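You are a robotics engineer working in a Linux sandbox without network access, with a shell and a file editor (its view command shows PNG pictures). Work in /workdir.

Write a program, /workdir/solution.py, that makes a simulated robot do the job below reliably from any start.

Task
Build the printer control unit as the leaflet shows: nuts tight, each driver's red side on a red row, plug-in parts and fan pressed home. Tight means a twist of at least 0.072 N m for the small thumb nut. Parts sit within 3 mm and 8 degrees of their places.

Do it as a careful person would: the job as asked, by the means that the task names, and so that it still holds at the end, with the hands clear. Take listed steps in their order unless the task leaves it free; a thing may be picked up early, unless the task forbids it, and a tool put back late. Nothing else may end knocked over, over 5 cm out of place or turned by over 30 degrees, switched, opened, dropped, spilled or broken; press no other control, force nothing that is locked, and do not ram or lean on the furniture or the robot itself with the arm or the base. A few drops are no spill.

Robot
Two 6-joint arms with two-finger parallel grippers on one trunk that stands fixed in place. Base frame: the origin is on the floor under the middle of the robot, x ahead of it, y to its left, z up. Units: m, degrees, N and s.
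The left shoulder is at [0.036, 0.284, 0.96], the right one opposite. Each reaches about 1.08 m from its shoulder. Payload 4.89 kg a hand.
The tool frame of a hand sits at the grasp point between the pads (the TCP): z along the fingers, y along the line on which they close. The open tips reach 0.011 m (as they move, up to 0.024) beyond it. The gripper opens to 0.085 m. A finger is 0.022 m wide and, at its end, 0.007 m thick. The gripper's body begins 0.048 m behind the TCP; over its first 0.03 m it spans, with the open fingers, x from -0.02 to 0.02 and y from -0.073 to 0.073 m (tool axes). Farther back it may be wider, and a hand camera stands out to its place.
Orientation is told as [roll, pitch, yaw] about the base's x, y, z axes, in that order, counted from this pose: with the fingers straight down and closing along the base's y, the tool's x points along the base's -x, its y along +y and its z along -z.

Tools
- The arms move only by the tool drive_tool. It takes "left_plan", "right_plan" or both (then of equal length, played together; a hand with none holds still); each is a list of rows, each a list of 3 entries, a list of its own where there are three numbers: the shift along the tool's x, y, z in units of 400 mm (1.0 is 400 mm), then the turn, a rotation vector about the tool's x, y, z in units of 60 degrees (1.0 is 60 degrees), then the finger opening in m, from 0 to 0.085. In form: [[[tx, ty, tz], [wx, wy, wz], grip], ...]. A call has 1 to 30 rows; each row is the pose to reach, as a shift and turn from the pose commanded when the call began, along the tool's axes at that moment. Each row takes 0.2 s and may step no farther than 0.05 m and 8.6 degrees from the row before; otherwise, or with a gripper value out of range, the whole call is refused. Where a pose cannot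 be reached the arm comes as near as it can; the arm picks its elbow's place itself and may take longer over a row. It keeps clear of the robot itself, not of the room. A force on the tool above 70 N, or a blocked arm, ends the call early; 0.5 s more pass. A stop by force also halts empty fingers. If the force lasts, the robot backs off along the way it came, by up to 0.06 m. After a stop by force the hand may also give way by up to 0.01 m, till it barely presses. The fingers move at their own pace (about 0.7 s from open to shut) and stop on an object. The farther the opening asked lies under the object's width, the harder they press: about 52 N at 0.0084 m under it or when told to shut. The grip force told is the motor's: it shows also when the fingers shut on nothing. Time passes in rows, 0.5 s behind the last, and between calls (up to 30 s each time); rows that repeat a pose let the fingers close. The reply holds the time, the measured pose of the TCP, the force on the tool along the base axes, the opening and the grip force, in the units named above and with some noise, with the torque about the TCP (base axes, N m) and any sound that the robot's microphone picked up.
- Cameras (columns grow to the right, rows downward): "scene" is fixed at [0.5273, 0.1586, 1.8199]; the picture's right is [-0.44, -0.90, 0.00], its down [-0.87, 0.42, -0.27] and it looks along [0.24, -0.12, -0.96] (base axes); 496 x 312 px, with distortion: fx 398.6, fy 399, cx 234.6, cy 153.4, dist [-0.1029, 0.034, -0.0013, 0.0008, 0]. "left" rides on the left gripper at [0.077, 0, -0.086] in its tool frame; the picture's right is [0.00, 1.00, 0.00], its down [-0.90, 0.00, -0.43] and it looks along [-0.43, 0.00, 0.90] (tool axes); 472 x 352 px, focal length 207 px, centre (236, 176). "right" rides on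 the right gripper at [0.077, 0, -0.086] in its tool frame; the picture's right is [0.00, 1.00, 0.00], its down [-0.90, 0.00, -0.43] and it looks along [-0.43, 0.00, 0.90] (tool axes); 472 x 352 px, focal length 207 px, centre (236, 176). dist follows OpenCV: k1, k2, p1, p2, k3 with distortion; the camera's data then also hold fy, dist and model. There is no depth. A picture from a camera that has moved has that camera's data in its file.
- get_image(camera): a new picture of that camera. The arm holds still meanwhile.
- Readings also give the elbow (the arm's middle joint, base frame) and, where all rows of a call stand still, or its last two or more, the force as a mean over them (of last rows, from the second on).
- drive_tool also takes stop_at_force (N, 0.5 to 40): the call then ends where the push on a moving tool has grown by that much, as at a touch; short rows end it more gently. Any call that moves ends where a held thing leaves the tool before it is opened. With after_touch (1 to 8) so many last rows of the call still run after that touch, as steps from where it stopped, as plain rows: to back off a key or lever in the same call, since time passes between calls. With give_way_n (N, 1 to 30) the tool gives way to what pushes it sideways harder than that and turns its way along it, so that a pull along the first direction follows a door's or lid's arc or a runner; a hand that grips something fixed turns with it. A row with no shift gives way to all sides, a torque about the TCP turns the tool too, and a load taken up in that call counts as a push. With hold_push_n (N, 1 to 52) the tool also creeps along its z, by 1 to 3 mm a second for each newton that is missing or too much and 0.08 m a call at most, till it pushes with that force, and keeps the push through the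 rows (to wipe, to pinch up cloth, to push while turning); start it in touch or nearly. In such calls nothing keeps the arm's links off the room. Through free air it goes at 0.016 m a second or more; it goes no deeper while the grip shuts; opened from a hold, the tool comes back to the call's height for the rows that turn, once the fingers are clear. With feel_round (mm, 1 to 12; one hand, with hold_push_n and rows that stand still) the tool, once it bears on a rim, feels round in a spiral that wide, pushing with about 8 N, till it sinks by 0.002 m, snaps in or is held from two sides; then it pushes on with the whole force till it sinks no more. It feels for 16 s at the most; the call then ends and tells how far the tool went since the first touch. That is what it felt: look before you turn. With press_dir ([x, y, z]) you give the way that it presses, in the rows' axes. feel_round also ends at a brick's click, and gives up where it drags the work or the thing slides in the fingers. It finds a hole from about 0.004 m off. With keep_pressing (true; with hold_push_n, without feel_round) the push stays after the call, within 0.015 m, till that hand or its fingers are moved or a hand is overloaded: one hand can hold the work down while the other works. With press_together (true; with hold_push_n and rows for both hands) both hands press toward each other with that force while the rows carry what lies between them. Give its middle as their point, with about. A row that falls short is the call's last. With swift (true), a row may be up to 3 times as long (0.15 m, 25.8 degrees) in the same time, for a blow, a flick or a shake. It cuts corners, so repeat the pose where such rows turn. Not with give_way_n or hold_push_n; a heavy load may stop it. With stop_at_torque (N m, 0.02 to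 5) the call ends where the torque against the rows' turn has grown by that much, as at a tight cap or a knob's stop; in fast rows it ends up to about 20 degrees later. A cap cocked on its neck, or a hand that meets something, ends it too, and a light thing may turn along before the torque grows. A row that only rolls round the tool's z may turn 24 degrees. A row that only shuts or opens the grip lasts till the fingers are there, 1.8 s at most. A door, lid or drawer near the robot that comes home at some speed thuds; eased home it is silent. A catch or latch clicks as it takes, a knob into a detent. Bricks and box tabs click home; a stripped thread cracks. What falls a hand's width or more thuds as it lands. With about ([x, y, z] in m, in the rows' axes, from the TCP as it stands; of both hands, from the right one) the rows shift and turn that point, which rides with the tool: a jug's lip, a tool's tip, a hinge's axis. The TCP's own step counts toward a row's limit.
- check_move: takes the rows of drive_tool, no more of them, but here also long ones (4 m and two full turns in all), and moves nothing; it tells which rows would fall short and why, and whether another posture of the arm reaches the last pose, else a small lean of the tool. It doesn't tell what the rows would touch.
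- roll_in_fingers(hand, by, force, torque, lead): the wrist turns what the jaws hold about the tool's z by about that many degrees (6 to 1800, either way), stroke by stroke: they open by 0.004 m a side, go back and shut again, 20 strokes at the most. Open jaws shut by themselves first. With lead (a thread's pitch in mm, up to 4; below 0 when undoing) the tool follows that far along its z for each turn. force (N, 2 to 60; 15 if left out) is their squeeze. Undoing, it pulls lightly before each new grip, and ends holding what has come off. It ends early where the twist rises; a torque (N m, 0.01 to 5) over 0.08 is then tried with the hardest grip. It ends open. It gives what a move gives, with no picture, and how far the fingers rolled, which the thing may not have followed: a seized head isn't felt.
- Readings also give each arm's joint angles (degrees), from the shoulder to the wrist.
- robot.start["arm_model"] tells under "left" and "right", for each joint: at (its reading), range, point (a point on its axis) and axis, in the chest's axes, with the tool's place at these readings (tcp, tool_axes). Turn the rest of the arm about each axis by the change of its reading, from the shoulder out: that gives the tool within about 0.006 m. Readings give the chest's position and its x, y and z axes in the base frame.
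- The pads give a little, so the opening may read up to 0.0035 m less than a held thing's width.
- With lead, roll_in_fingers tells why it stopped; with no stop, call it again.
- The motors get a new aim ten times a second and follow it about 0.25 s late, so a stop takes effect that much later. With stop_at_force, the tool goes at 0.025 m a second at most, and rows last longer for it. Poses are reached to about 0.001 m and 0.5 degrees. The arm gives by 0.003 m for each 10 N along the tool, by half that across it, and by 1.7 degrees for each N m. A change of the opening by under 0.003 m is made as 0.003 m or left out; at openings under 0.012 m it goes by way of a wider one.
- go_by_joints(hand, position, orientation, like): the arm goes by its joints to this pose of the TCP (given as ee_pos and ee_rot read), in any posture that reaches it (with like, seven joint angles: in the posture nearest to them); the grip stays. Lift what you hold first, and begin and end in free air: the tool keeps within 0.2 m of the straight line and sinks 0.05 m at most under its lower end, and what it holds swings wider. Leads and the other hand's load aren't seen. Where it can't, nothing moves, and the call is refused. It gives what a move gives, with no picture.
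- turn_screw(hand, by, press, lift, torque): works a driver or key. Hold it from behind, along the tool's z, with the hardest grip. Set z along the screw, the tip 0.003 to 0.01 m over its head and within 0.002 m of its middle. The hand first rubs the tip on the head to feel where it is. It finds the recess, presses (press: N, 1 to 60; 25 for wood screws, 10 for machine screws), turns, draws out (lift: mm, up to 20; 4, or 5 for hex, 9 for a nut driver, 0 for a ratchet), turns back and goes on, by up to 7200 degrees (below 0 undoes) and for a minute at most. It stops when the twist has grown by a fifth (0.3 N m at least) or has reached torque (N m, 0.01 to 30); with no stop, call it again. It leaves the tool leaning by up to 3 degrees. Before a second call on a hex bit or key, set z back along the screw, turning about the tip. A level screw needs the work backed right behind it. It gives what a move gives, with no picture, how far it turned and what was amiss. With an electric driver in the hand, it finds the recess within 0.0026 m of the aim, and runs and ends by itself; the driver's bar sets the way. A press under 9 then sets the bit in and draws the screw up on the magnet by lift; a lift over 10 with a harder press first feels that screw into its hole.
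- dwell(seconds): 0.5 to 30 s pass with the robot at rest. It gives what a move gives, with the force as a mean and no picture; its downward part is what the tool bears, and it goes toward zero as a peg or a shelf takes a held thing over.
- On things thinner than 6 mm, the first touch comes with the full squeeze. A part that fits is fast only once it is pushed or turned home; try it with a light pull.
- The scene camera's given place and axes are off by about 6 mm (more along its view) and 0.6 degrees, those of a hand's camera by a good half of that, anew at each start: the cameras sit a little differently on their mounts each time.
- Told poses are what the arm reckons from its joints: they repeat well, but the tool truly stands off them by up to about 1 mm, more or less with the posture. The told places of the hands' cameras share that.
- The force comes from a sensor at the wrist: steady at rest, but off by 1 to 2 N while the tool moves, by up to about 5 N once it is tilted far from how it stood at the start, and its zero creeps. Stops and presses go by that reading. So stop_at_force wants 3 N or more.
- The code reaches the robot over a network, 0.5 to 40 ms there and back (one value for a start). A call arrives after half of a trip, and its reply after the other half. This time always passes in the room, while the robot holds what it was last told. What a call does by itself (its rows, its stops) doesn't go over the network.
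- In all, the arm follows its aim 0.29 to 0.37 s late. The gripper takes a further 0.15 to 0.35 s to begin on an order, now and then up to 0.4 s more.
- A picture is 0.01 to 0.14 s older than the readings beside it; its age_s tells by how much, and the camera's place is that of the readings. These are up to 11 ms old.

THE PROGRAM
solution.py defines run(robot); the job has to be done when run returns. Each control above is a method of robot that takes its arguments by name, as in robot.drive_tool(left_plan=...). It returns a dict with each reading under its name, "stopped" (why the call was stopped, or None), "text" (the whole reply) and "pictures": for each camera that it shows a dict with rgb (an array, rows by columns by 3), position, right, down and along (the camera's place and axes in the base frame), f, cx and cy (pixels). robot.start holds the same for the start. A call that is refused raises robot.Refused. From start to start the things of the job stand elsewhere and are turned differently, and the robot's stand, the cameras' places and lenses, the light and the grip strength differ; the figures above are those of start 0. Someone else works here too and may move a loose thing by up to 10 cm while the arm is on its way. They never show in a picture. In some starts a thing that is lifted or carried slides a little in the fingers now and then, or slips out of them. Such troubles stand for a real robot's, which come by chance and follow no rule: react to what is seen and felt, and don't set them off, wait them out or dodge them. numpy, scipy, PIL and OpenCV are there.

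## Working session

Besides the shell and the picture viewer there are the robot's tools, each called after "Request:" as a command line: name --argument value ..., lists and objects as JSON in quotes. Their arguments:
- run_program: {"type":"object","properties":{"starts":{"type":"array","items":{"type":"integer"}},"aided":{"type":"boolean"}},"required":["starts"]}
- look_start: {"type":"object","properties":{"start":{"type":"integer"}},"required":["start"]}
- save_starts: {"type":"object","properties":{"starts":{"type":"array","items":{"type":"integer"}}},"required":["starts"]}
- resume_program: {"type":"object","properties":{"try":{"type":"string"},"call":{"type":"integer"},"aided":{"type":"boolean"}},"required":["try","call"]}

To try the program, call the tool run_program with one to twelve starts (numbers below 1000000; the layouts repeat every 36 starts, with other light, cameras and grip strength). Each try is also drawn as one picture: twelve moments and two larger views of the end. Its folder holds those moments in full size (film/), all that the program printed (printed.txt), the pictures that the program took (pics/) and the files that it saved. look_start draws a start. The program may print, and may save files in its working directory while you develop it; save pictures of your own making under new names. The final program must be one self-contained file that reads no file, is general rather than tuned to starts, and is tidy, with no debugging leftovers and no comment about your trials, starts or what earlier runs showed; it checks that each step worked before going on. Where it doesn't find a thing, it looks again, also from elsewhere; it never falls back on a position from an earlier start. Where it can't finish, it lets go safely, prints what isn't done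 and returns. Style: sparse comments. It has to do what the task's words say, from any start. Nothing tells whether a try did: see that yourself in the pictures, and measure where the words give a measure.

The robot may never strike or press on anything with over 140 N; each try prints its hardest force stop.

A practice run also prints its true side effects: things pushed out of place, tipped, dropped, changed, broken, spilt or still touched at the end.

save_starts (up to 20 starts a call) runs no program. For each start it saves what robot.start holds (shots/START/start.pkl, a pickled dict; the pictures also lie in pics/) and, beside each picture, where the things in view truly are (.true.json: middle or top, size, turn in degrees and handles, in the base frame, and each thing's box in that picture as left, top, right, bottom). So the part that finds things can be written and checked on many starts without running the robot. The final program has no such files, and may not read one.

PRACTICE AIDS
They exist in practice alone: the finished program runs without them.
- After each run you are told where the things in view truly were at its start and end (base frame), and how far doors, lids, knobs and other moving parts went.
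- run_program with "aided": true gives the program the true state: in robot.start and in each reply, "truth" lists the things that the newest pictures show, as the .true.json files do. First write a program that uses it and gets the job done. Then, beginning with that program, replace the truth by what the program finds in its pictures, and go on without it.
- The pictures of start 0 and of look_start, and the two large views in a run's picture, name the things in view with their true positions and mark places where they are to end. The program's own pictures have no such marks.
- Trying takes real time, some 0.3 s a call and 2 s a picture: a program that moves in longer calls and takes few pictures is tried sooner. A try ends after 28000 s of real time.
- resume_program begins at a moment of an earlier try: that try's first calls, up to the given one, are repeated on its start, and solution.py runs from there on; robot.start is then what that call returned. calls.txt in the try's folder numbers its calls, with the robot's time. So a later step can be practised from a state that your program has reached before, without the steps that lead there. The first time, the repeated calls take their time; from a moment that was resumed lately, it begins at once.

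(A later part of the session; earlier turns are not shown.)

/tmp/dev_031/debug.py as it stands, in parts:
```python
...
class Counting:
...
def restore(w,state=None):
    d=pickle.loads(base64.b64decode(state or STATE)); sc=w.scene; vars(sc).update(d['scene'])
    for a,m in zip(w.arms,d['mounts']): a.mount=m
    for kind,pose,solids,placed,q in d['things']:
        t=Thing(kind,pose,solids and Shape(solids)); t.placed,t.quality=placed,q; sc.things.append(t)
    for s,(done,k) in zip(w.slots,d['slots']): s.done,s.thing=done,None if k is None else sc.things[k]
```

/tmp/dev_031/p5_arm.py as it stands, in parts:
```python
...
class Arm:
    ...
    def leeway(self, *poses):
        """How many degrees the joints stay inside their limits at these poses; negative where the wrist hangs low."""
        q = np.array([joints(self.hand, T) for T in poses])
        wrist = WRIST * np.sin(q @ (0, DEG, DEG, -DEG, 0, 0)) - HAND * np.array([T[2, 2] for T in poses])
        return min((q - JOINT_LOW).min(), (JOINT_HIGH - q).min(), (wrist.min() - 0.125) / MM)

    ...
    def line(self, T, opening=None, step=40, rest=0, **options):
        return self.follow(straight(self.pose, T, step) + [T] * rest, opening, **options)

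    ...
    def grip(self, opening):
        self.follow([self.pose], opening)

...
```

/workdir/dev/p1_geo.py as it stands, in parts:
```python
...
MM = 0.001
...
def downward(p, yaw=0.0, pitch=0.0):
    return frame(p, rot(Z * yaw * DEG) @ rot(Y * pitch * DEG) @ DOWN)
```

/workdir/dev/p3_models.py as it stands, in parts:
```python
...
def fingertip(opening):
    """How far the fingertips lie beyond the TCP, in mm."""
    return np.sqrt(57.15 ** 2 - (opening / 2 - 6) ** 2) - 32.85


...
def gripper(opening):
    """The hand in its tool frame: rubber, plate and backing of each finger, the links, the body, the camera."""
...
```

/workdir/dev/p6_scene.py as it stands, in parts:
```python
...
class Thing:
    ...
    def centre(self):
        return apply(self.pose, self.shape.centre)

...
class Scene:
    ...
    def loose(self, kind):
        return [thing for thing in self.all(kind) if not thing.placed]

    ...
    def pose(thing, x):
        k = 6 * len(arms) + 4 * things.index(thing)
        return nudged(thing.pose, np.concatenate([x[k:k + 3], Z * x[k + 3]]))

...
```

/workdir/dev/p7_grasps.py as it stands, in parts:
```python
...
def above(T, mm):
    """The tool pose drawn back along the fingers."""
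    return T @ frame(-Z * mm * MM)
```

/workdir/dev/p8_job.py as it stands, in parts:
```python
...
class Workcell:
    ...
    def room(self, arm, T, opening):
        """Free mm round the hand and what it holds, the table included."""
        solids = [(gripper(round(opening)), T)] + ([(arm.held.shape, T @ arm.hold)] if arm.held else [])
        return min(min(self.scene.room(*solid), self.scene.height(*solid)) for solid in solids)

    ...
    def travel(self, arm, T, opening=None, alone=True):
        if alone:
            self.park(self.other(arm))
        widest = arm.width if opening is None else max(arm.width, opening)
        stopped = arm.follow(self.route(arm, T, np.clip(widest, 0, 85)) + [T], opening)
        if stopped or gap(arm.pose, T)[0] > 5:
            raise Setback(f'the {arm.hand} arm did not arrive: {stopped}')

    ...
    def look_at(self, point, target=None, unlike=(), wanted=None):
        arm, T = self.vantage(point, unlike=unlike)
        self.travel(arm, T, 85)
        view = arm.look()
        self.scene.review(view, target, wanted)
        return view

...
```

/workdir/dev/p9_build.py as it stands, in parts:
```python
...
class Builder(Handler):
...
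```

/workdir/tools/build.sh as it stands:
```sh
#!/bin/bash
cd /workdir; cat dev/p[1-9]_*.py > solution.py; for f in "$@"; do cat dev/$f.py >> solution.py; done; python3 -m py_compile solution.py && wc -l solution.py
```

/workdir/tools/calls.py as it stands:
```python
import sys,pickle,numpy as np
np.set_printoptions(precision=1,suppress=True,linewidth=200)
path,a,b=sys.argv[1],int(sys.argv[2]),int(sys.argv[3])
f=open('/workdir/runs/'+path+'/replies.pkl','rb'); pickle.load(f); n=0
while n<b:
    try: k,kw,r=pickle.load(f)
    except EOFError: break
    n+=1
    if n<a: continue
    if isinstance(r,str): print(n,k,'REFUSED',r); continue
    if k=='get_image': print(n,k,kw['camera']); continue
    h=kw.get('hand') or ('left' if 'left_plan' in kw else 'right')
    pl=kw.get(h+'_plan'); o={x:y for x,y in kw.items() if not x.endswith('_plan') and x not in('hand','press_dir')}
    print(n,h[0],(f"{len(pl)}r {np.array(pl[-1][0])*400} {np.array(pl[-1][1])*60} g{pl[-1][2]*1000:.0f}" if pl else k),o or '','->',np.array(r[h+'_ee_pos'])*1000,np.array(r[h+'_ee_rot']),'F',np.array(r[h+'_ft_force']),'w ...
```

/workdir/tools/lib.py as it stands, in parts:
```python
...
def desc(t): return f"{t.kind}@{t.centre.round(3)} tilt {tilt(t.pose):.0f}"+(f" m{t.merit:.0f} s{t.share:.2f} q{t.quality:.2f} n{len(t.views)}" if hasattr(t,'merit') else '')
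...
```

```bash
cd /workdir; python3 tools/calls.py 033_start50 28 34 | cut -c1-170;  python3 tools/calls.py 033_start50 51 55 | cut -c1-170; python3 tools/calls.py 033_start50 73 75 | cut -c1-170; python3 tools/calls.py 033_start50 80 81 | cut -c1-170; python3 tools/calls.py 033_start50 151 161 | cut -c1-170; python3 tools/calls.py 033_start44 65 75 | cut -c1-170
```

```text
28 get_image left
29 l 6r [ 0.3  0.6 16. ] [-0.   0.3 -3.5] g30  -> [757.5  77.  779.7] [ -0.4   0.7 -61.8] F [0.9 0.2 0.9] w29.9 t 53.0  
30 l 1r [-0.  0.  0.] [ 0.  0. -0.] g30  -> [757.5  77.  779.8] [ -0.4   0.7 -61.8] F [0.6 0.  0.8] w29.9 t 53.9  
31 l 5r [-0.4  0.1 15.3] [-0.  -0.2 -0.3] g30 {'stop_at_force': 4} -> [757.8  77.5 764.1] [ -0.4   0.8 -61.3] F [ 0.5 -0.6  1.1] w29.9 t 55.6  
32 l 8r [0 0 0] [0 0 0] g0  -> [758.2  77.1 766. ] [ -0.3   0.3 -61.3] F [0.4 0.5 4.3] w0.0 t 58.5  
33 l 1r [0. 0. 0.] [ 0. -0. -0.] g30  -> [757.9  77.3 764.2] [ -0.3   0.3 -61.3] F [ 0.5 -0.5  0.8] w29.9 t 59.8  
34 l 2r [ -0.3  -0.5 -15.3] [0.1 0.2 0.2] g30  -> [757.4  76.3 779.6] [ -0.4   0.8 -61.3] F [0.8 0.3 0.9] w29.9 t 60.8  
51 r 1r [ 0.  0. -0.] [ 0. -0. -0.] g30  -> [760.1  75.8 779.9] [ 0.1  0.  34.4] F [-0.5 -0.8 -0.1] w30.4 t 99.1  
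52 r 5r [ 0.8  0.2 15.4] [ 0.1  0.  -0. ] g30 {'stop_at_force': 4} -> [759.   75.3 764.4] [ 0.1  0.  34.4] F [-0.4 -0.1 -0.4] w30.4 t 100.8  
53 r 8r [0 0 0] [0 0 0] g0  -> [759.4  75.7 766.6] [ 0.1  0.  34.4] F [0.3 0.3 1.1] w0.0 t 104.1 stopped in row 8 (right h 
54 r 1r [-0.  0.  0.] [ 0. -0. -0.] g30  -> [759.4  75.7 766.5] [ 0.1  0.  34.4] F [ 0.2 -0.2 -0.2] w29.9 t 105.4  
55 r 2r [  0.1  -0.  -13. ] [ 0.1  0.  -0. ] g30  -> [759.3  75.4 779. ] [ 0.1  0.  34.4] F [ 0.2 -0.3 -0.8] w29.9 t 106.5  
73 l 1r [ 0. -0.  0.] [-0. -0. -0.] g30  -> [763.2  75.3 779.3] [   0.     0.5 -145.8] F [ 0.3 -0.5  1.1] w29.6 t 148.0  
74 l 5r [-0.3 -0.2 15.1] [-0.   0.1 -0. ] g30 {'stop_at_force': 4} -> [763.   75.  764.1] [   0.     0.5 -145.8] F [0.9 0.2 0.8] w29.6 t 149.7  
75 l 8r [0 0 0] [0 0 0] g0  -> [763.   75.  764.3] [   0.1    0.5 -145.8] F [ 1.  -0.1  1.4] w15.6 t 152.4  
80 l 6r [ 0.   0.5 17.4] [ 0.1  0.1 -0. ] g30 {'stop_at_force': 4} -> [762.8  74.9 760.7] [   0.1    0.5 -145.8] F [ 0.2 -0.7  1.4] w30.4 t 159.4  
81 l 6r [0 0 0] [0 0 0] g0  -> [762.8  74.9 760.7] [   0.1    0.5 -145.8] F [ 0.1 -0.5  1.3] w15.6 t 161.7  
151 r 1r [0. 0. 0.] [0. 0. 0.] g30  -> [ 780.1 -273.2  779.3] [ 0.8 -0.6 36.6] F [ 0.2  0.3 -0.2] w30.4 t 306.8  
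152 r 5r [-0.1  0.2 15.1] [ 0.4  0.1 -0.2] g30 {'stop_at_force': 4} -> [ 779.5 -272.4  764.5] [ 0.4 -0.5 37.1] F [-0.3  0.1 -0.7] w30.4 t 308.5  
153 r 8r [0 0 0] [0 0 0] g0  -> [ 780.3 -272.2  766.4] [ 0.  -0.7 37.1] F [ 0.9 -0.6  3.4] w0.0 t 311.9  
154 r 1r [0. 0. 0.] [-0.  0. -0.] g30  -> [ 780.2 -272.2  766.4] [ 0.1 -0.6 37.1] F [ 0.  -0.2 -0.5] w29.9 t 313.6  
155 r 2r [  0.4  -0.4 -12.9] [-0.3  0.1  0.3] g30  -> [ 779.5 -272.7  777.1] [ 0.5 -0.3 36.7] F [ 0.2 -0.3 -0.6] w29.9 t 314.7  
156 r 6r [ -0.2  -0.4 -18.6] [ 0.1 -0.2 -0.1] g85  -> [ 779.7 -273.5  795.4] [ 0.4 -0.4 36.7] F [ 0.7  0.3 -1.4] w85.2 t 317.7  
157 get_image right
158 r 6r [-0.3 -0.6 16.2] [ 0.7 -1.   0.6] g30  -> [ 780.7 -273.3  779.7] [-0.2 -1.4 36.2] F [ 0.3  0.1 -0.5] w29.9 t 320.8  
159 r 1r [-0. -0.  0.] [-0. -0. -0.] g30  -> [ 780.7 -273.3  779.7] [-0.2 -1.4 36.2] F [ 0.3 -0.1 -0.5] w29.9 t 321.7  
160 r 5r [ 0.5 -0.1 15.4] [0.1 0.  0.1] g30 {'stop_at_force': 4} -> [ 780.7 -273.4  763.7] [-0.2 -1.4 36.2] F [-0.1 -0.1  0. ] w29.9 t 323.4  
161 r 8r [0 0 0] [0 0 0] g0  -> [ 780.8 -273.8  763.9] [-0.6 -1.4 36.2] F [ 0.1 -0.3  0.1] w15.6 t 326.0  
65 r 1r [0. 0. 0.] [ 0. -0.  0.] g30  -> [ 829.5 -338.   779.5] [ 0.9  1.  78.7] F [ 0.  -0.3  1. ] w30.1 t 124.3  
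66 r 5r [ 0.2  0.5 14.7] [ 0.  -0.2 -0.5] g30 {'stop_at_force': 4} -> [ 829.2 -339.1  765.2] [ 0.8  0.5 79.2] F [0.  0.2 0.8] w30.1 t 125.9  
67 r 8r [0 0 0] [0 0 0] g0  -> [ 829.1 -338.3  767. ] [ 0.4  0.5 79.2] F [ 1.6 -0.4  4. ] w0.0 t 133.6  
68 r 1r [0. 0. 0.] [ 0.  0. -0.] g30  -> [ 829.  -338.3  766.9] [ 0.6  0.5 79.2] F [ 0.  -0.1  0.4] w30.1 t 135.3  
69 r 2r [ -0.    0.2 -12.9] [-0.3  0.3  0. ] g30  -> [ 829.4 -338.5  778. ] [ 1.2  0.9 79.2] F [-0.3  0.   0.1] w30.1 t 136.3  
70 r 6r [ -0.2   0.5 -18.3] [ 0.3 -0.1  0. ] g85  -> [ 828.6 -337.8  796. ] [ 0.7  1.  79.2] F [ 0.5 -0.2 -0.3] w85.1 t 139.2  
71 get_image right
72 r 6r [ 0.7  2.9 16.4] [ 1.4 -1.6  0.9] g30  -> [ 825.5 -338.1  780. ] [-0.4 -0.8 78.2] F [ 0.  -0.4 -0.1] w30.1 t 142.5  
73 r 1r [-0. -0.  0.] [-0. -0. -0.] g30  -> [ 825.5 -338.1  780. ] [-0.4 -0.8 78.2] F [ 0.1 -0.3 -0.1] w30.1 t 143.3  
74 r 5r [ 0.2  0.1 15.4] [ 0.3  0.2 -0.1] g30 {'stop_at_force': 4} -> [ 825.5 -338.1  764.2] [-0.9 -0.7 78.2] F [0.1 0.3 0.4] w30.1 t 144.9  
75 r 8r [0 0 0] [0 0 0] g0  -> [ 825.6 -338.2  764.3] [-0.9 -0.7 78.2] F [0.1 0.2 0.7] w15.7 t 147.4  
```

```bash
cd /workdir; cp runs/033_start50/cp_placed.py dev/cp.py; cat > dev/g11.py <<'E'
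def run(robot):
    w=Builder(Counting(robot)); WORLD.append(w); restore(w); sc=w.scene; arm=w.arms[1]
    try:
        sc.things=[t for t in sc.things if not(t.kind=='nut' and t.centre[0]<0.69)]
        w.look_at(np.array([0.781,-0.319,0.736]))
        nuts=sorted(sc.loose('nut'),key=lambda t:np.linalg.norm(t.centre-(0.781,-0.319,0.736)))[:2]
        for nut in nuts:
            w.look_at(nut.centre,nut)
            for yaw in range(0,360,15):
                T=downward(nut.centre*(1,1,0)+Z*(sc.table+(6+fingertip(14))*MM),yaw)
                if arm.leeway(T)>10 and sc.room(gripper(24),T,[nut])>3: break
            w.travel(arm,above(T,25),24); out=[]
            for h in (4,6,7,8,9,10,11):
                S=above(T,h-6); arm.grip(22); arm.line(S,step=4,rest=2,stop_at_force=4); z=arm.pose[2,3]; s=f'h{(z-sc.table)/MM-fingertip(14):.1f}'
                for o in (17.5,14,8.5):
                    arm.grip(o); s+=f" {arm.width:.1f}/{arm.readings['right_grasp_force']:.0f}/{(arm.pose[2,3]-z)/MM:.1f}"
                    if o==14 and arm.width>15: break
                out.append(s)
            arm.grip(24); arm.line(above(T,30))
            print(desc(nut),'\n'+'\n'.join(out))
    except Exception: traceback.print_exc(limit=-2)
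E
tools/build.sh debug cp g11
```

```text
2524 solution.py
```

Request:
resume_program --try "033_start50" --call 118

```text
start 50: the program ran to its end; ended at 291 s after 39 calls; force stops 0; side effects: none; picture: runs/034_start50/film.png
truly, at the start (base frame, m): power supply middle [0.86, 0.0, 0.758], turned -90.0 degrees; printer mainboard middle [0.895, -0.295, 0.747], turned -102.0 degrees; nylon standoff middle [0.753, 0.133, 0.736], turned 59.0 degrees; nylon standoff middle [0.948, 0.084, 0.736], turned -147.0 degrees; nylon standoff middle [0.674, 0.144, 0.736], turned -150.0 degrees; nylon standoff middle [0.768, -0.023, 0.736], turned -15.0 degrees; small thumb nut middle [0.758, 0.077, 0.736], turned 62.0 degrees; small thumb nut middle [0.875, -0.151, 0.736], turned -46.0 degrees; small thumb nut middle [0.915, -0.175, 0.736], turned 108.0 degrees; small thumb nut middle [0.668, -0.219, 0.736], turned -141.0 degrees; stepper driver middle [0.686, 0.063, 0.737], turned 34.0 degrees; stepper driver middle [0.687, 0.35, 0.737], turned -169.0 degrees; stepper driver middle [0.829, 0.136, 0.737], turned 51.0 degrees; stepper driver middle [0.764, 0.015, 0.737], turned -147.0 degrees; red fuse middle [0.8, 0.393, 0.732], turned 154.0 degrees; blue fuse middle [0.926, 0.389, 0.732], turned -19.0 degrees
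truly, at the end (base frame, m): power supply middle [0.816, -0.014, 0.758], turned -90.0 degrees; printer mainboard middle [0.895, -0.295, 0.747], turned -102.0 degrees; nylon standoff middle [0.753, 0.133, 0.736], turned 59.0 degrees; nylon standoff middle [0.948, 0.084, 0.736], turned -147.0 degrees; nylon standoff middle [0.674, 0.144, 0.736], turned -150.0 degrees; nylon standoff middle [0.72, -0.175, 0.736], turned -13.0 degrees; small thumb nut middle [0.759, 0.265, 0.736], turned 54.0 degrees; small thumb nut middle [0.875, -0.151, 0.736], turned -46.0 degrees; small thumb nut middle [0.915, -0.175, 0.736], turned 108.0 degrees; small thumb nut middle [0.78, -0.318, 0.736], turned 45.0 degrees; stepper driver middle [0.686, 0.063, 0.737], turned 34.0 degrees; stepper driver middle [0.687, 0.35, 0.737], turned -169.0 degrees; stepper driver middle [0.829, 0.136, 0.737], turned 51.0 degrees; stepper driver middle [0.76, 0.205, 0.737], turned -148.0 degrees; red fuse middle [0.8, 0.393, 0.732], turned 154.0 degrees; blue fuse middle [0.926, 0.389, 0.732], turned -19.0 degrees
Traceback (most recent call last):
  File "solution.py", line 2523, in run
    print(desc(nut),'\n'+'\n'.join(out))
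          ^^^^
NameError: name 'desc' is not defined
```

```bash
cd /workdir; sed -i 's/print(desc(nut),/print(nut.centre,nut.pose[2,2],/' dev/g11.py; tools/build.sh debug cp g11
```

```text
2524 solution.py
```

Request:
resume_program --try "033_start50" --call 118

```text
start 50: the program ran to its end; ended at 340 s after 74 calls; force stops 0; side effects: none; picture: runs/035_start50/film.png
truly, at the start (base frame, m): power supply middle [0.86, 0.0, 0.758], turned -90.0 degrees; printer mainboard middle [0.895, -0.295, 0.747], turned -102.0 degrees; nylon standoff middle [0.753, 0.133, 0.736], turned 59.0 degrees; nylon standoff middle [0.948, 0.084, 0.736], turned -147.0 degrees; nylon standoff middle [0.674, 0.144, 0.736], turned -150.0 degrees; nylon standoff middle [0.768, -0.023, 0.736], turned -15.0 degrees; small thumb nut middle [0.758, 0.077, 0.736], turned 62.0 degrees; small thumb nut middle [0.875, -0.151, 0.736], turned -46.0 degrees; small thumb nut middle [0.915, -0.175, 0.736], turned 108.0 degrees; small thumb nut middle [0.668, -0.219, 0.736], turned -141.0 degrees; stepper driver middle [0.686, 0.063, 0.737], turned 34.0 degrees; stepper driver middle [0.687, 0.35, 0.737], turned -169.0 degrees; stepper driver middle [0.829, 0.136, 0.737], turned 51.0 degrees; stepper driver middle [0.764, 0.015, 0.737], turned -147.0 degrees; red fuse middle [0.8, 0.393, 0.732], turned 154.0 degrees; blue fuse middle [0.926, 0.389, 0.732], turned -19.0 degrees
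truly, at the end (base frame, m): power supply middle [0.816, -0.014, 0.758], turned -90.0 degrees; printer mainboard middle [0.895, -0.295, 0.747], turned -102.0 degrees; nylon standoff middle [0.753, 0.133, 0.736], turned 59.0 degrees; nylon standoff middle [0.948, 0.084, 0.736], turned -147.0 degrees; nylon standoff middle [0.674, 0.144, 0.736], turned -150.0 degrees; small thumb nut middle [0.759, 0.265, 0.736], turned 54.0 degrees; small thumb nut middle [0.875, -0.151, 0.736], turned -45.0 degrees; stepper driver middle [0.686, 0.063, 0.737], turned 34.0 degrees; stepper driver middle [0.687, 0.35, 0.737], turned -169.0 degrees; stepper driver middle [0.829, 0.136, 0.737], turned 51.0 degrees; stepper driver middle [0.76, 0.205, 0.737], turned -148.0 degrees; red fuse middle [0.8, 0.393, 0.732], turned 154.0 degrees; blue fuse middle [0.926, 0.389, 0.732], turned -19.0 degrees; yellow relay middle [0.701, 0.233, 0.737], turned -117.0 degrees; green terminal plug middle [0.873, 0.132, 0.736], turned -146.0 degrees; green terminal plug middle [0.793, -0.179, 0.736], turned -30.0 degrees
[ 0.781  -0.3189  0.7364] -0.9996397001306211 
h4.0 18.0/0/0.0 15.6/18/0.1
h5.9 17.7/0/0.0 15.6/18/0.0
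h6.8 17.7/0/0.0 24.0/0/0.0
h7.8 18.0/0/0.0 13.9/0/0.1 11.6/22/0.5
h8.3 17.7/0/0.4 13.6/0/0.4 11.6/24/0.4
h9.7 18.0/0/-0.1 13.9/0/0.0 11.6/26/0.0
h11.6 17.2/0/-0.1 13.9/0/0.0 8.3/0/0.0
[ 0.8745 -0.1505  0.7366] 0.9996329377179959 
h3.9 17.7/0/0.0 15.6/19/0.0
h6.1 17.7/0/0.0 15.6/18/0.0
h7.0 17.7/0/-0.1 15.6/18/-0.1
h8.0 17.7/0/0.0 15.6/19/0.1
h9.0 17.7/0/0.0 15.6/18/0.0
h10.1 17.7/0/-0.1 13.9/1/1.2 8.0/1/1.5
h11.6 18.0/0/0.1 13.9/0/0.2 7.7/0/0.4
```

```bash
cd /workdir && wc -l dev/p*.py && cat dev/p8_job.py
```

```text
    79 dev/p1_geo.py
   147 dev/p2_shape.py
   142 dev/p3_models.py
   285 dev/p4_vision.py
   190 dev/p5_arm.py
   412 dev/p6_scene.py
   118 dev/p7_grasps.py
   620 dev/p8_job.py
   442 dev/p9_build.py
  2435 total
# ---------------------------------------------------------------- moving about

def for_at_most(seconds, options):
    """Passes the options on until so much processor time has been spent on them."""
    end = time.process_time() + seconds
    return itertools.takewhile(lambda _: time.process_time() < end, options)


class Workcell:
    """Both arms, and what they know of the table."""

    def __init__(self, robot):
        readings = dict(robot.start)
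        self.arms = [Arm(robot, hand, readings) for hand in HANDS]
        self.scene, self.sweeps = Scene(), 0

    def other(self, arm):
        return self.arms[arm is self.arms[0]]

    def room(self, arm, T, opening):
        """Free mm round the hand and what it holds, the table included."""
        solids = [(gripper(round(opening)), T)] + ([(arm.held.shape, T @ arm.hold)] if arm.held else [])
        return min(min(self.scene.room(*solid), self.scene.height(*solid)) for solid in solids)

    def route(self, arm, T, opening):
        """Poses that lead up, across and down to T, clear of everything known."""
        scene, start, hand = self.scene, arm.pose, gripper(round(opening))
        first, last = joints(arm.hand, start), joints(arm.hand, T)
        count = int(max(gap(start, T)[0] / 35, np.abs(last - first).max() / 12)) + 1
        stations = [frame(start[:3, 3] * (1 - t) + T[:3, 3] * t, tool_pose(arm.hand, first * (1 - t) + last * t))
                    for t in np.linspace(0, 1, count + 1)]
        ceiling = 35 if arm.held or count < 3 else 100
        lifts = []
        for S in stations:
            S[0, 3] -= max(apply(S, hand.corners)[:, 0].max() + 0.016 - scene.back, 0) * (count > 2)
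            lift = max(ceiling - scene.height(hand, S), 0)
            while lift < 150 and self.room(arm, shifted(S, Z * lift * MM), opening) < (15 if count > 2 else 5):
                lift += 10
            lifts.append(lift)
        for k, S in enumerate(stations):
            S[2, 3] += max(lifts[max(k - 1, 0):k + 2]) * MM
            while joints(arm.hand, S)[2] < JOINT_LOW[2]:
                S[:2, 3] += unit(SHOULDER * MIRROR[arm.hand] - S[:3, 3])[:2] * 3 * MM
        path, step = [start], 25 if arm.held else 40
        for S in stations[:1] * 2 + stations[1:] + stations[-1:] + [T]:
            path += straight(path[-1], S, step)
        return path[1:]

    def travel(self, arm, T, opening=None, alone=True):
        if alone:
            self.park(self.other(arm))
        widest = arm.width if opening is None else max(arm.width, opening)
        stopped = arm.follow(self.route(arm, T, np.clip(widest, 0, 85)) + [T], opening)
        if stopped or gap(arm.pose, T)[0] > 5:
            raise Setback(f'the {arm.hand} arm did not arrive: {stopped}')

    def park(self, arm):
        place = np.array([0.6, 0.44, self.scene.table + 0.2]) * MIRROR[arm.hand]
        if np.linalg.norm(arm.pose[:3, 3] - place) > 0.02:
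            self.travel(arm, downward(place), alone=False)

    def vantage(self, point, arms=None, unlike=()):
        """An arm and a pose for a close look at a point, from another side than the given views."""
        options = []
        for arm, yaw, lean, distance in itertools.product(arms or self.arms, range(0, 360, 30), (0, 15, 30), (55, 80, 110)):
            outward = unit((point - SHOULDER * MIRROR[arm.hand]) * (1, 1, 0))
            T = above(frame(point, rot(np.cross(outward, Z) * lean * DEG) @ rot(Z * yaw * DEG) @ DOWN), distance)
            sight = unit(apply(T, CAMERA[:3, 3]) - point)
            if not arm.held and arm.leeway(T, shifted(T, Z * 0.04)) > 0:
                cost = np.abs(joints(arm.hand, T) - joints(arm.hand, arm.pose)).max() / 150 + distance / 40
                cost += 3 * ramp(sight[2], 0.9, 1) + 3 * ramp(sight[2], 0.7, 0.4)
                cost += sum(3 * ramp(sight @ unit(view.pose[:3, 3] - point), 0.8, 1) for view in unlike)
                options.append((cost, arm, T))
        for _, arm, T in sorted(options, key=lambda option: option[0]):
            if self.room(arm, T, 85) > 10 and not self.scene.hidden(T @ arm.mount, point):
                return arm, T
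        raise Setback('found no place to look from')

    def sweep(self):
        """Pictures of the whole table, each arm taking its own half, and each time from other places."""
        views, aside = [], np.array([(0, 0, 0), (-0.02, 0.05, 0.01), (-0.04, -0.04, 0.02)][self.sweeps % 3])
        self.sweeps += 1
        for arm in self.arms:
            for x, pitch, ys in ((0.73, 0, (0.09, 0.29, 0.49)), (0.87, -10, (0.49, 0.29, 0.09))):
                for y in ys:
                    if arm.line(downward((aside + (x, y, 0.9)) * MIRROR[arm.hand], 0, pitch), 85, rest=1):
                        raise Setback('an arm was stopped above the table')
                    views.append(arm.look())
            arm.line(downward(np.array([0.6, 0.44, 0.93]) * MIRROR[arm.hand]))
        return views

    def survey(self):
        """Finds everything on the table anew, but for what is built already."""
        scene, first = self.scene, self.scene.sides is None
        for arm in self.arms if not first else ():
            self.park(arm)
        views = self.sweep()
        for arm in self.arms if first else ():
            arm.mount = find_mount([view for view in views if view.arm is arm][1])
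        T = scene.find_large('supply', 'warm', views, np.arange(0.69, 0.78, 0.02) if first else [scene.table])
        if T is None:
            raise Setback('the supply is not to be seen')
        T = refine(SHAPES['supply'], T, nearest_views(views, T[:3, 3], 5), (3, 3, 5 if first else 0.3, 0.05, 0.05, 1)).pose
        if first:
            scene.things, scene.table = [Thing('supply', T)], T[2, 3]
            scene.things[0].placed = True
            scene.find_bounds(views)
        scene.shift(scene.one('supply'), T)
        scene.things = [thing for thing in scene.things if thing.placed or thing.kind == 'rest']
        if not scene.one('board'):
            T = scene.find_large('board', 'blue', views, scene.table + np.array([12] if first else [0, 12, 30, 50]) * MM)
            if T is None:
                raise Setback('the board is not to be seen')
            scene.things.append(Thing('board', T))
        if first:
            calibrate(views, scene.things)
            scene.table = scene.one('supply').pose[2, 3]
            scene.things.append(Thing('rest', scene.one('board').pose))
        scene.find_caddy(views)
        scene.take_in(views)
        scene.sides = [extreme(thing.centre[1] for thing in scene.things if thing.kind != 'other') for extreme in (min, max)]

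    def look_at(self, point, target=None, unlike=(), wanted=None):
        arm, T = self.vantage(point, unlike=unlike)
        self.travel(arm, T, 85)
        view = arm.look()
        self.scene.review(view, target, wanted)
        return view

    def search(self, kind, near, radius):
        """Looks closely at the table, outward from a point, until one more thing of a kind turns up."""
        scene, views, known = self.scene, [], len(self.scene.loose(kind))
        grid = itertools.product(np.arange(scene.front + 0.02, scene.back - 0.01, 0.035), np.arange(-0.56, 0.6, 0.035))
        points = [near * (1, 1, 0)] + [np.array([x, y, 0]) for x, y in grid]
        points = sorted((point for point in points if np.linalg.norm(point - points[0]) < radius),
                        key=lambda point: np.linalg.norm(point - points[0]))
        for wanted, point in itertools.product((1, 2), points):
            point = point + Z * (scene.table + 8 * MM)
            while min(thing.distance(point) for thing in scene.things if thing.placed) < 0:
                point = point + Z * 8 * MM
            seen = [view for view in scene.witnesses(views, point) if np.linalg.norm(view.pose[:3, 3] - point) < 0.25]
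            if len(seen) < wanted:
                with contextlib.suppress(Setback):
                    views.append(self.look_at(point, None, seen, kind))
                if len(scene.loose(kind)) > known:
                    return


# ---------------------------------------------------------------- taking, passing and putting down

class Handler(Workcell):
    def __init__(self, robot):
        super().__init__(robot)
        self.misses = []

    def grasp_room(self, thing, grasp):
        """How to carry out a grasp here: its cost, the tool's pose and the opening to come in with; or None."""
        scene, shut = self.scene, gripper(round(grasp.width))
        T = thing.pose @ grasp.tool
        floor = 0.8 + (scene.height(*thing.solid) if thing.kind not in LANDMARK else 0)
        deepest = max(max(floor, 0.8) - scene.height(shut, T), 0) / -T[2, 2]
        for short in (0, 1, 2, 3, 5, 7, 9, 11):
            S = above(T, deepest + short)
            if bite(thing.shape, inv(thing.pose) @ S, grasp.width) < (1.4 if short < 4 or grasp.use == 'move' else 4):
                return None
            if scene.room(shut, S, [thing]) > 0.3:
                break
        else:
            return None
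        options = []
        for margin in (14, 9, 6):
            opening = max(round(grasp.width + margin), 13)
            room = min(scene.room(gripper(opening), above(S, back)) for back in (2, 14, 28))
            options.append((0.6 * max(3.5 - room, 0) + (14 - margin) / 10 + short / 3, S, opening, room))
            if room > 3.5:
                break
        best = min(options, key=lambda option: option[0])
        return best[:3] if best[3] > 0.8 else None

    def best_grasp(self, things, uses):
        """The cheapest workable way to take one of the things; uses(arm, thing, grasp, T) tells the cost of what follows."""
        best = (np.inf,)
        for least, grasps in ((0, usual_grasps), (6, awkward_grasps)):
            options = [(self.grasp_cost(arm, thing, grasp), arm, thing, grasp)
                       for thing in things if best[0] > least for grasp in grasps(thing) for arm in self.arms]
            for cost, arm, thing, grasp in for_at_most(40, sorted(options, key=lambda option: option[0])):
                if cost >= best[0]:
                    break
                way = self.grasp_room(thing, grasp)
                if way and cost + way[0] < best[0]:
                    extra = uses(arm, thing, grasp, way[1])
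                    if extra is not None and self.scene.lodged(thing) and self.brace(self.other(arm), way[1], thing.pose) is None:
                        extra += 10
                    if extra is not None and cost + way[0] + extra < best[0]:
                        best = (cost + way[0] + extra, arm, thing, grasp, *way[1:])
        return best[1:] or None

    def grasp_cost(self, arm, thing, grasp):
        T = thing.pose @ grasp.tool
        if T[2, 2] > -0.6 or arm.leeway(T, above(T, 45)) <= 0:
            return np.inf
        cost = grasp.cost + 2 * (1 + T[2, 2]) + np.abs(joints(arm.hand, T) - joints(arm.hand, arm.pose)).max() / 200
        alike = [np.linalg.norm(miss[:3, 3] - T[:3, 3]) < 10 * MM and abs(miss[:3, 1] @ T[:3, 1]) > 0.95 for miss in self.misses]
        cost += 4 * (grasp.use != 'move' and thing.perched(self.scene))
        return cost + 2.5 * sum(alike) + thing.failures + 4 * ramp(thing.quality, 0.55, 0.3)

    def pick(self, find, uses):
        """Takes one of the things that find() gives, after a fresh look at it from above the grasp."""
        scene, looks, vanished = self.scene, [], []
        for _ in range(12):
            things = find()
            if not things:
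                raise Missing('it is not to be seen')
            unsure = [thing for thing in things if thing.perched(scene) and len(thing.views) < 2 and thing.failures < 2]
            if unsure:
                unsure[0].failures += 1
                self.look_at(unsure[0].centre, unsure[0], scene.recent)
                continue
            plan = self.best_grasp([thing for thing in things if thing.perched(scene) or thing.felt] or things, uses)
            if not plan:
                thing = min(things, key=lambda thing: thing.failures)
                thing.failures += 1
                if thing.failures >= 2 and not self.draw_out(thing) and thing.failures >= 4:
                    raise Setback('there is no way to take hold of it')
                self.look_at(thing.centre, thing, thing.views[:2])
                continue
            arm, thing, grasp, T, opening = plan
            if thing.felt:
                thing.felt = False
                return self.take(*plan)
            for back, wide in ((35, 85), (35, opening + 20), (50, 85), (50, opening), (70, opening)):
                if self.room(arm, above(T, back), min(wide, 85)) > 8:
                    break
            blind = (thing.failures >= 2 or any(np.linalg.norm(thing.centre - point) < 12 * MM for point in vanished)
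                     or scene.exposure(above(T, back) @ arm.mount, thing) < 0.5)
            distance, angle = gap(arm.pose, T)
            if looks and thing.views[:1] == looks[-1:] and (blind or looks[-1].arm is arm and distance < 90 and angle < 50):
                if thing.kind != 'nut' or grasp.use != 'set' or self.gauge(arm, thing, T, opening):
                    return self.take(*plan)
                continue
            count = len(scene.loose(thing.kind))
            if blind:
                looks.append(self.look_at(thing.centre, thing, looks))
            else:
                self.travel(arm, above(T, back), min(wide, 85))
                looks.append(arm.look())
                scene.review(looks[-1], thing)
            if len(scene.loose(thing.kind)) < count:
                NOTE('gone', thing.kind)
                vanished.append(thing.centre)
                self.search(thing.kind, thing.centre, 0.13)
        raise Setback('it could not be made out well enough')

    def strokes(self, thing):
        """The ways to slide a thing with a fingertip on its top to where it can be gripped: arm, first pose, shift."""
        scene, hand, dots = self.scene, gripper(0), apply(thing.pose, thing.shape.dots)
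        top = dots[dots[:, 2] > dots[:, 2].max() - 1.5 * MM]
        top = top[top[:, 0] <= np.median(top[:, 0])].mean(0)
        poses = [downward(top, yaw, lean) for lean in (0, -12, 12, -24, 24, -36, 36) for yaw in range(0, 360, 15)]
        poses = [T @ frame(np.array([(PAD - 2) * np.sign(T[2, 0].round(3)), 0, -fingertip(0)]) * MM) for T in poses]
        poses = [(arm, T) for T in poses for arm in self.arms
                 if arm.leeway(T, above(T, 30)) > 0 and scene.room(hand, shifted(T, Z * MM), [thing]) > 0.3]
        poses.sort(key=lambda option: -min(scene.room(hand, shifted(option[1], Z * MM), [thing]), 5))
        raised = shifted(thing.pose, Z * 1.5 * MM)
< truncated lines 276-389 >
... helper.force[2] < 10:
                break
        helper.ease_off()
        helper.line(shifted(above(helper.pose, 50), Z * 20 * MM), step=12)

    def brace(self, helper, tool, part):
        """A pose in which a hand's fingertips hold the caddy down while the other, at tool, rocks a part out; or None."""
        scene, caddy, hand = self.scene, self.scene.one('caddy'), gripper(0)
        busy = [Thing('other', shifted(part @ spin(X, ROCK * side), Z * 7 * MM) @ inv(part) @ tool, gripper(20)) for side in BOTH]
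        points = np.array(list(itertools.product(range(-65, 66, 13), (-3, 2), [5]))) * MM
        half, pull = caddy.shape.half[0, :2], apply(inv(caddy.pose), part[:3, 3])[:2]
        leverage = np.min([(half + side * points[:, :2]) / np.maximum(half + side * pull, MM) for side in BOTH], (0, 2))
        for point in apply(caddy.pose, points[np.argsort(-leverage)[:np.sum(leverage > 0.35)]]):
            outward = unit((point - SHOULDER * MIRROR[helper.hand]) * (1, 1, 0))
            for lean, swing, yaw in itertools.product((15, 25, 35), (0, -40, 40, -80, 80, -120, 120), range(0, 360, 45)):
                T = frame(point, rot(np.cross(rot(Z * swing * DEG) @ outward, Z) * lean * DEG) @ rot(Z * yaw * DEG) @ DOWN)
                T = shifted(T, point - apply(T, hand.corners)[apply(T, hand.corners)[:, 2].argmin()])
                apart = min((above(T, 240) - above(other.pose, 240))[1, 3] * MIRROR[helper.hand][1] for other in busy)
                if (apart > 0.16 and helper.leeway(T, above(T, 50)) > 2 and scene.room(hand, shifted(T, Z * 2 * MM)) > 1
                        and min(other.distance(apply(T, hand.dots[::5])).min() for other in busy) > 10 * MM):
                    return T
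        return None

    def reach_in(self, arm, T, opening):
        """Brings a hand close to the other one, which stays where it is."""
        busy = self.other(arm)
        self.scene.things.append(Thing('other', busy.pose, gripper(round(busy.span))))
        try:
            self.travel(arm, T, opening, alone=False)
        finally:
            self.scene.things.pop()

    def check_grip(self, arm):
        if not arm.gripping:
            raise Setback('it slipped from the fingers')
        if not arm.fitting:
            arm.span, arm.shaken = arm.width, True

    def fit_hold(self, arm, view):
        """Fits the held part to a picture: where it was thought to be, and where it may have slid to. Gives both fits."""
        kind, shape, T, others = arm.held.kind, arm.held.shape, view.tool @ arm.hold, self.scene.others(None)
        pivot = frame(apply(view.tool, Z * (fingertip(arm.span) - 4) * MM), view.tool)
        rocks = kind in FUSES and arm.span < 8
        roll, pitch = 6 if rocks else 0.7, 0.3 if kind in ROUND else 3
        fits = [refine(shape, T, [view], (1.5, 0.25, 1, roll, pitch, 0.7), others, pivot, (3, 2, 1.5))]
        slides, spreads = [(3, 0, 0), (-3, 0, 0), (0, 3, 0)], (1.5, 0.25, 1.5, roll, 4, 0.7)
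        if arm.shaken or fits[0].quality < 0.2:
            slides = itertools.product((-4, 0, 4), (-3, 0, 3, 6, 9), (-8, 0, 8))
            spreads = (2, 2, 2, max(roll, 3), 4, 3) if arm.shaken else spreads
        elif kind not in FUSES:
            slides += [(0, 0, 8), (0, 0, -8)]
        starts = [frame(np.array([x, 0, z]) * MM) @ spin(Y, pitch) for x, z, pitch in slides]
        for start in starts + [spin(X, 8), spin(X, -8)] * rocks:
            fit = refine(shape, pivot @ start @ inv(pivot) @ T, [view], spreads, others, pivot, (3, 2, 1.5))
            fits += [fit] * bool(bite(shape, inv(fit.pose) @ view.tool, arm.span) > 1 or arm.shaken)
        for fit in fits:
            fit.hold = inv(view.tool) @ fit.pose
            fit.pixels = view.project(apply(fit.pose, shape.corners))
        return fits[0], max(fits, key=lambda fit: fit.quality + 0.13 * (fit is fits[0]))

    def measure_hold(self, arm, view):
        """Finds how the part sits in the fingers now. A slide has to show against another background too."""
        self.check_grip(arm)
        kind, (near, fit) = arm.held.kind, self.fit_hold(arm, view)
        if fit is not near and not arm.shaken:
            start = arm.pose
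            arm.line(above(start, 25), step=12, rest=1)
            unmoved, best = self.fit_hold(arm, arm.look())
            NOTE('  second look', [round(f.quality, 2) for f in (near, fit, unmoved, best)], np.abs(best.pixels - fit.pixels).mean().round(1))
            if best is unmoved or np.abs(best.pixels - fit.pixels).mean() > 1.5:
                fit = max(near, unmoved, key=lambda fit: fit.quality)
            arm.line(start, step=12)
        NOTE('hold', kind, view.number, 'q', round(near.quality, 2), round(fit.quality, 2), 'moved', ((apply(fit.hold, arm.held.shape.centre) - apply(arm.hold, arm.held.shape.centre)) / MM).round(1), (rotvec(fit.hold @ inv(arm.hold)) / DEG).round(1), 'w %.1f' % arm.width)
        arm.seen = fit.quality > 0.4 and kind not in FUSES
        if fit.quality > 0.15:
            arm.hold = fit.hold
        if arm.shaken and fit.quality < 0.4:
            raise Setback('it has turned in the fingers')
        arm.shaken = False
        if kind == 'driver' and arm.hold[2, 2] < -0.9 and turned_round(view, view.tool @ arm.hold):
            NOTE('FLIP')
            arm.hold = arm.hold @ spin(Z, 180)

    def inspect(self, arm, R):
        """Measures the held part against a bare patch of the table, with the tool turned as given."""
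        points, free, far = self.spots(arm.pose[:3, 3])
        centre = apply(arm.hold, arm.held.shape.centre)
        for k, back in itertools.product(np.argsort(far / 100 + 5 * ramp(free, 35, 10))[:60], (45, 75, 105)):
            T = frame(points[k] - R @ (centre + unit(centre - arm.mount[:3, 3]) * back * MM), R)
            if arm.leeway(T) > 0 and self.room(arm, T, arm.span) > 10:
                self.travel(arm, T)
                return self.measure_hold(arm, arm.look())
        return self.measure_hold(arm, arm.look())

    def let_go(self, arm, margin=10, back=25):
        thing = arm.held
        thing.pose, thing.views = arm.pose @ arm.hold, []
        arm.grip(max(arm.span + margin, 12.5))
        arm.held = None
        if thing not in self.scene.things:
            self.scene.things.append(thing)
        arm.line(above(arm.pose, back), step=8)
        return thing

    def spots(self, near, step=0.02):
        """Places on the table with how much free room they have, in mm, and how far they are from a point."""
        scene = self.scene
        points = np.array(list(itertools.product(np.arange(scene.front + 0.03, scene.back - 0.07, step),
                                                 np.arange(*scene.sides, step), [scene.table + 5 * MM])))
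        free = np.min([thing.distance(points) for thing in scene.things], 0)
        return points, free / MM, np.linalg.norm((points - near)[:, :2], axis=1) / MM

    def meeting(self, giver, grasp):
        """A pose of the part, low over the table, where the other hand can take it with this grasp; and its cost."""
        taker, own = self.other(giver), inv(giver.hold)
        local = axes(unit(own[:3, 2] - grasp.tool[:3, 2]), -unit(own[:3, 2] + grasp.tool[:3, 2]))
        points, free, far = self.spots(giver.pose[:3, 3], 0.04)
        costs = far / 150 + 3 * ramp(free, 50, 0) + 3 * ramp(points[:, 0] - self.scene.front, 0.12, 0.03) + 4 * np.abs(points[:, 1])
        options = [(costs[k] + abs(yaw) / 40 + abs(tip) / 15 + height / 40, k, yaw, tip, height) for k in np.argsort(costs)[:25]
                   for yaw in (0, -20, 20, -40, 40) for tip in (0, -12, 12) for height in (55, 80, 115)]
        facing = axes(-Y * MIRROR[giver.hand], Z)
        for cost, k, yaw, tip, height in sorted(options):
            R = rot(Z * yaw * DEG) @ rot(X * tip * DEG) @ facing @ local.T
            P = frame(points[k] + Z * height * MM - R @ giver.held.shape.centre, R)
            A, B = P @ own, P @ grasp.tool
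            if (giver.leeway(A, above(A, 50)) > 2 and taker.leeway(B, above(B, 50)) > 2
                    and self.room(giver, A, giver.span + 12) > 14 and self.room(taker, B, grasp.width + 12) > 14):
                return cost, P
        return None

    def fitted(self, giver, grasp):
        """The other hand's tool pose on the part, drawn back until its fingers clear the giver's; or None."""
        own = gripper(round(giver.span))
        for tool in (above(grasp.tool, short) for short in (0, 0.7, 1.4, 2.1, 2.8)):
            fingers = [apply(giver.hold @ tool, gripper(round(grasp.width + margin)).dots) for margin in (0, 12)]
            if own.distance(np.concatenate(fingers)).min() > 1.2 * MM and bite(giver.held.shape, tool, grasp.width) > 3.2:
                return tool
        return None

    def hand_over(self, giver, grasps):
        """Passes the part to the other hand, which takes it with one of the grasps."""
        taker, thing = self.other(giver), giver.held
        options = [(self.fitted(giver, grasp), cost + grasp.cost, grasp) for cost, grasp in grasps]
        options = [(cost + gap(tool, grasp.tool)[0], grasp) for tool, cost, grasp in options if tool is not None]
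        options = [(self.meeting(giver, grasp), cost, grasp) for cost, grasp in sorted(options, key=lambda option: option[0])[:8]]
        options = [(found[0] + cost, found[1], grasp) for found, cost, grasp in options if found]
        if not options:
            raise Setback('the hands cannot meet')
        _, P, grasp = min(options, key=lambda option: option[0])
        self.travel(giver, P @ inv(giver.hold))
        self.measure_hold(giver, giver.look())
        tool, opening = self.fitted(giver, grasp), grasp.width + 12
        if tool is None:
            raise Setback('it has slid too far into the fingers to be passed on')
        T = giver.pose @ giver.hold @ tool
        self.reach_in(taker, above(T, 45), opening)
        self.check_grip(giver)
        taker.line(above(T, 16), step=12, rest=1)
        fit = refine(thing.shape, T @ inv(tool), [taker.look()], (1, 1.5, 1, 1, 1, 1),
                     [(gripper(round(giver.span)), giver.pose)], T @ frame(Z * 20 * MM), (3, 2, 1.5))
        NOTE('taker', 'q %.2f' % fit.quality, 'support %.0f' % fit.support, (fit.x[:3] / MM).round(1), (fit.x[3:] / DEG).round(1), 'short %.1f' % gap(tool, grasp.tool)[0])
        if fit.quality > 0.25:
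            T = T @ frame(Y * np.clip(fit.x[1], -2.5 * MM, 2.5 * MM))
        touched = taker.line(T, step=4, rest=1, stop_at_force=4)
        off = apply(inv(T), taker.pose[:3, 3]) / MM
        taker.span = grasp.width
        if off[2] > -2:
            if touched or abs(off[1]) > 0.4:
                taker.line(above(T, bool(touched) * (1 - off[2])), rest=1)
            off = apply(inv(T), taker.pose[:3, 3]) / MM
            taker.shut()
        NOTE('handover', 'touched', bool(touched), off.round(1), 'width %.1f of %.1f' % (taker.width, grasp.width), giver.force, taker.force)
        if not taker.fitting:
            taker.grip(opening)
            taker.line(above(T, 50), step=12)
            raise Setback('the other hand did not get hold of it')
        giver.grip(max(giver.span + 12, 13))
        giver.held, taker.held, taker.hold, taker.shaken = None, thing, frame(off * (-MM, 0, -MM)) @ inv(tool), False
        giver.line(above(giver.pose, 50), step=12)
        self.check_grip(taker)
        return taker

    def resting_place(self, arm, thing, hold, width, pickers=(), keep_out=None, use=None):
        """A tool pose that lays the thing down where one of the pickers can take it well; or None.

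        Without pickers the thing goes down just as it is held, wherever there is room.
        """
        scene, shape, kind = self.scene, thing.shape, thing.kind
        points, free, far = self.spots(thing.centre)
        if keep_out:
            free = np.minimum(free, keep_out(points))
        free -= min(shape.radius / MM, 55)
        costs = far / 100 + 6 * ramp(free, 35, 8) + 3 * ramp(points[:, 0] - scene.front - shape.radius, 0.06, 0.01)
        good = [k for k in np.argsort(costs) if free[k] > 8 and points[k, 0] > scene.front + min(shape.radius, 0.05) + 0.01
                and any(picker.spans(points[k]) for picker in pickers or [arm])][:40]
        level, up = thing.pose[:3, :3], thing.pose[2, :3]
        if pickers:
            closing, approach = inv(hold)[:3, 1:3].T
            rests = [R @ rest for rest in RESTS[kind] for R in turns(kind)
                     if kind in ROUND or -0.5 < rest[2] and (rest[2] < 0.9 or kind in STANDING)]
            rests = [rest for rest in rests if rest @ approach < -0.55]
            if not rests:
                return None
            rest = max(rests, key=lambda rest: rest @ up - abs(rest @ closing) + 3 * round(rest[2] ** 3) * (kind in ROUND))
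            level = level @ Rotation.align_vectors([up], [rest])[0].as_matrix()
        shut, yaws = gripper(round(width)), sorted(range(-150, 181, 30), key=abs)
        for k, yaw in for_at_most(8, itertools.product(good, yaws)):
            R = rot(Z * yaw * DEG) @ level
            P = frame(points[k] - R @ shape.centre, R)
            P[2, 3] -= scene.height(shape, P) * MM
            T = P @ inv(hold)
            T[2, 3] -= min(scene.height(shut, T), 0) * MM
            if (T[2, 2] < -0.55 and arm.leeway(T, above(T, 30)) > 0 and scene.room(gripper(round(width + 12)), T) > 6
                    and scene.room(shape, P) > 8 and (not pickers or self.takeable(Thing(kind, P), pickers, use))):
                return T
        return None

    def takeable(self, thing, pickers, use):
        """Whether one of the pickers could take the thing with room to spare, to turn it or by a grasp that use gives a cost for."""
        for grasp, picker in itertools.product(good_grasps(thing), pickers):
            T, turning = thing.pose @ grasp.tool, grasp.use == 'move'
            if (T[2, 2] < (-0.6 if turning else -0.9) and picker.leeway(T, above(T, 45)) > 5
                    and (turning or not use or use(picker, grasp, grasp.tool) is not None)):
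                way = self.grasp_room(thing, grasp)
                if way and self.scene.room(gripper(way[2]), way[1], [thing]) > 8:
                    return True
        return False

    def put_down(self, arm, pickers, keep_out=None, use=None):
        arm.held.pose = arm.pose @ arm.hold
        for wanted in (pickers, ()):
            T = self.resting_place(arm, arm.held, arm.hold, arm.span, wanted, keep_out, use)
            if T is not None:
                self.travel(arm, shifted(T, Z * 15 * MM))
                self.check_grip(arm)
                return self.set_free(arm, 20)
        raise Setback('there is no place to put it down')

    def set_free(self, arm, depth):
        """Lowers the held thing until it touches, and lets it go."""
        if arm.line(shifted(arm.pose, -Z * depth * MM), step=4, rest=1, stop_at_force=4):
            arm.line(shifted(arm.pose, Z * 0.6 * MM))
        return self.let_go(arm)
```

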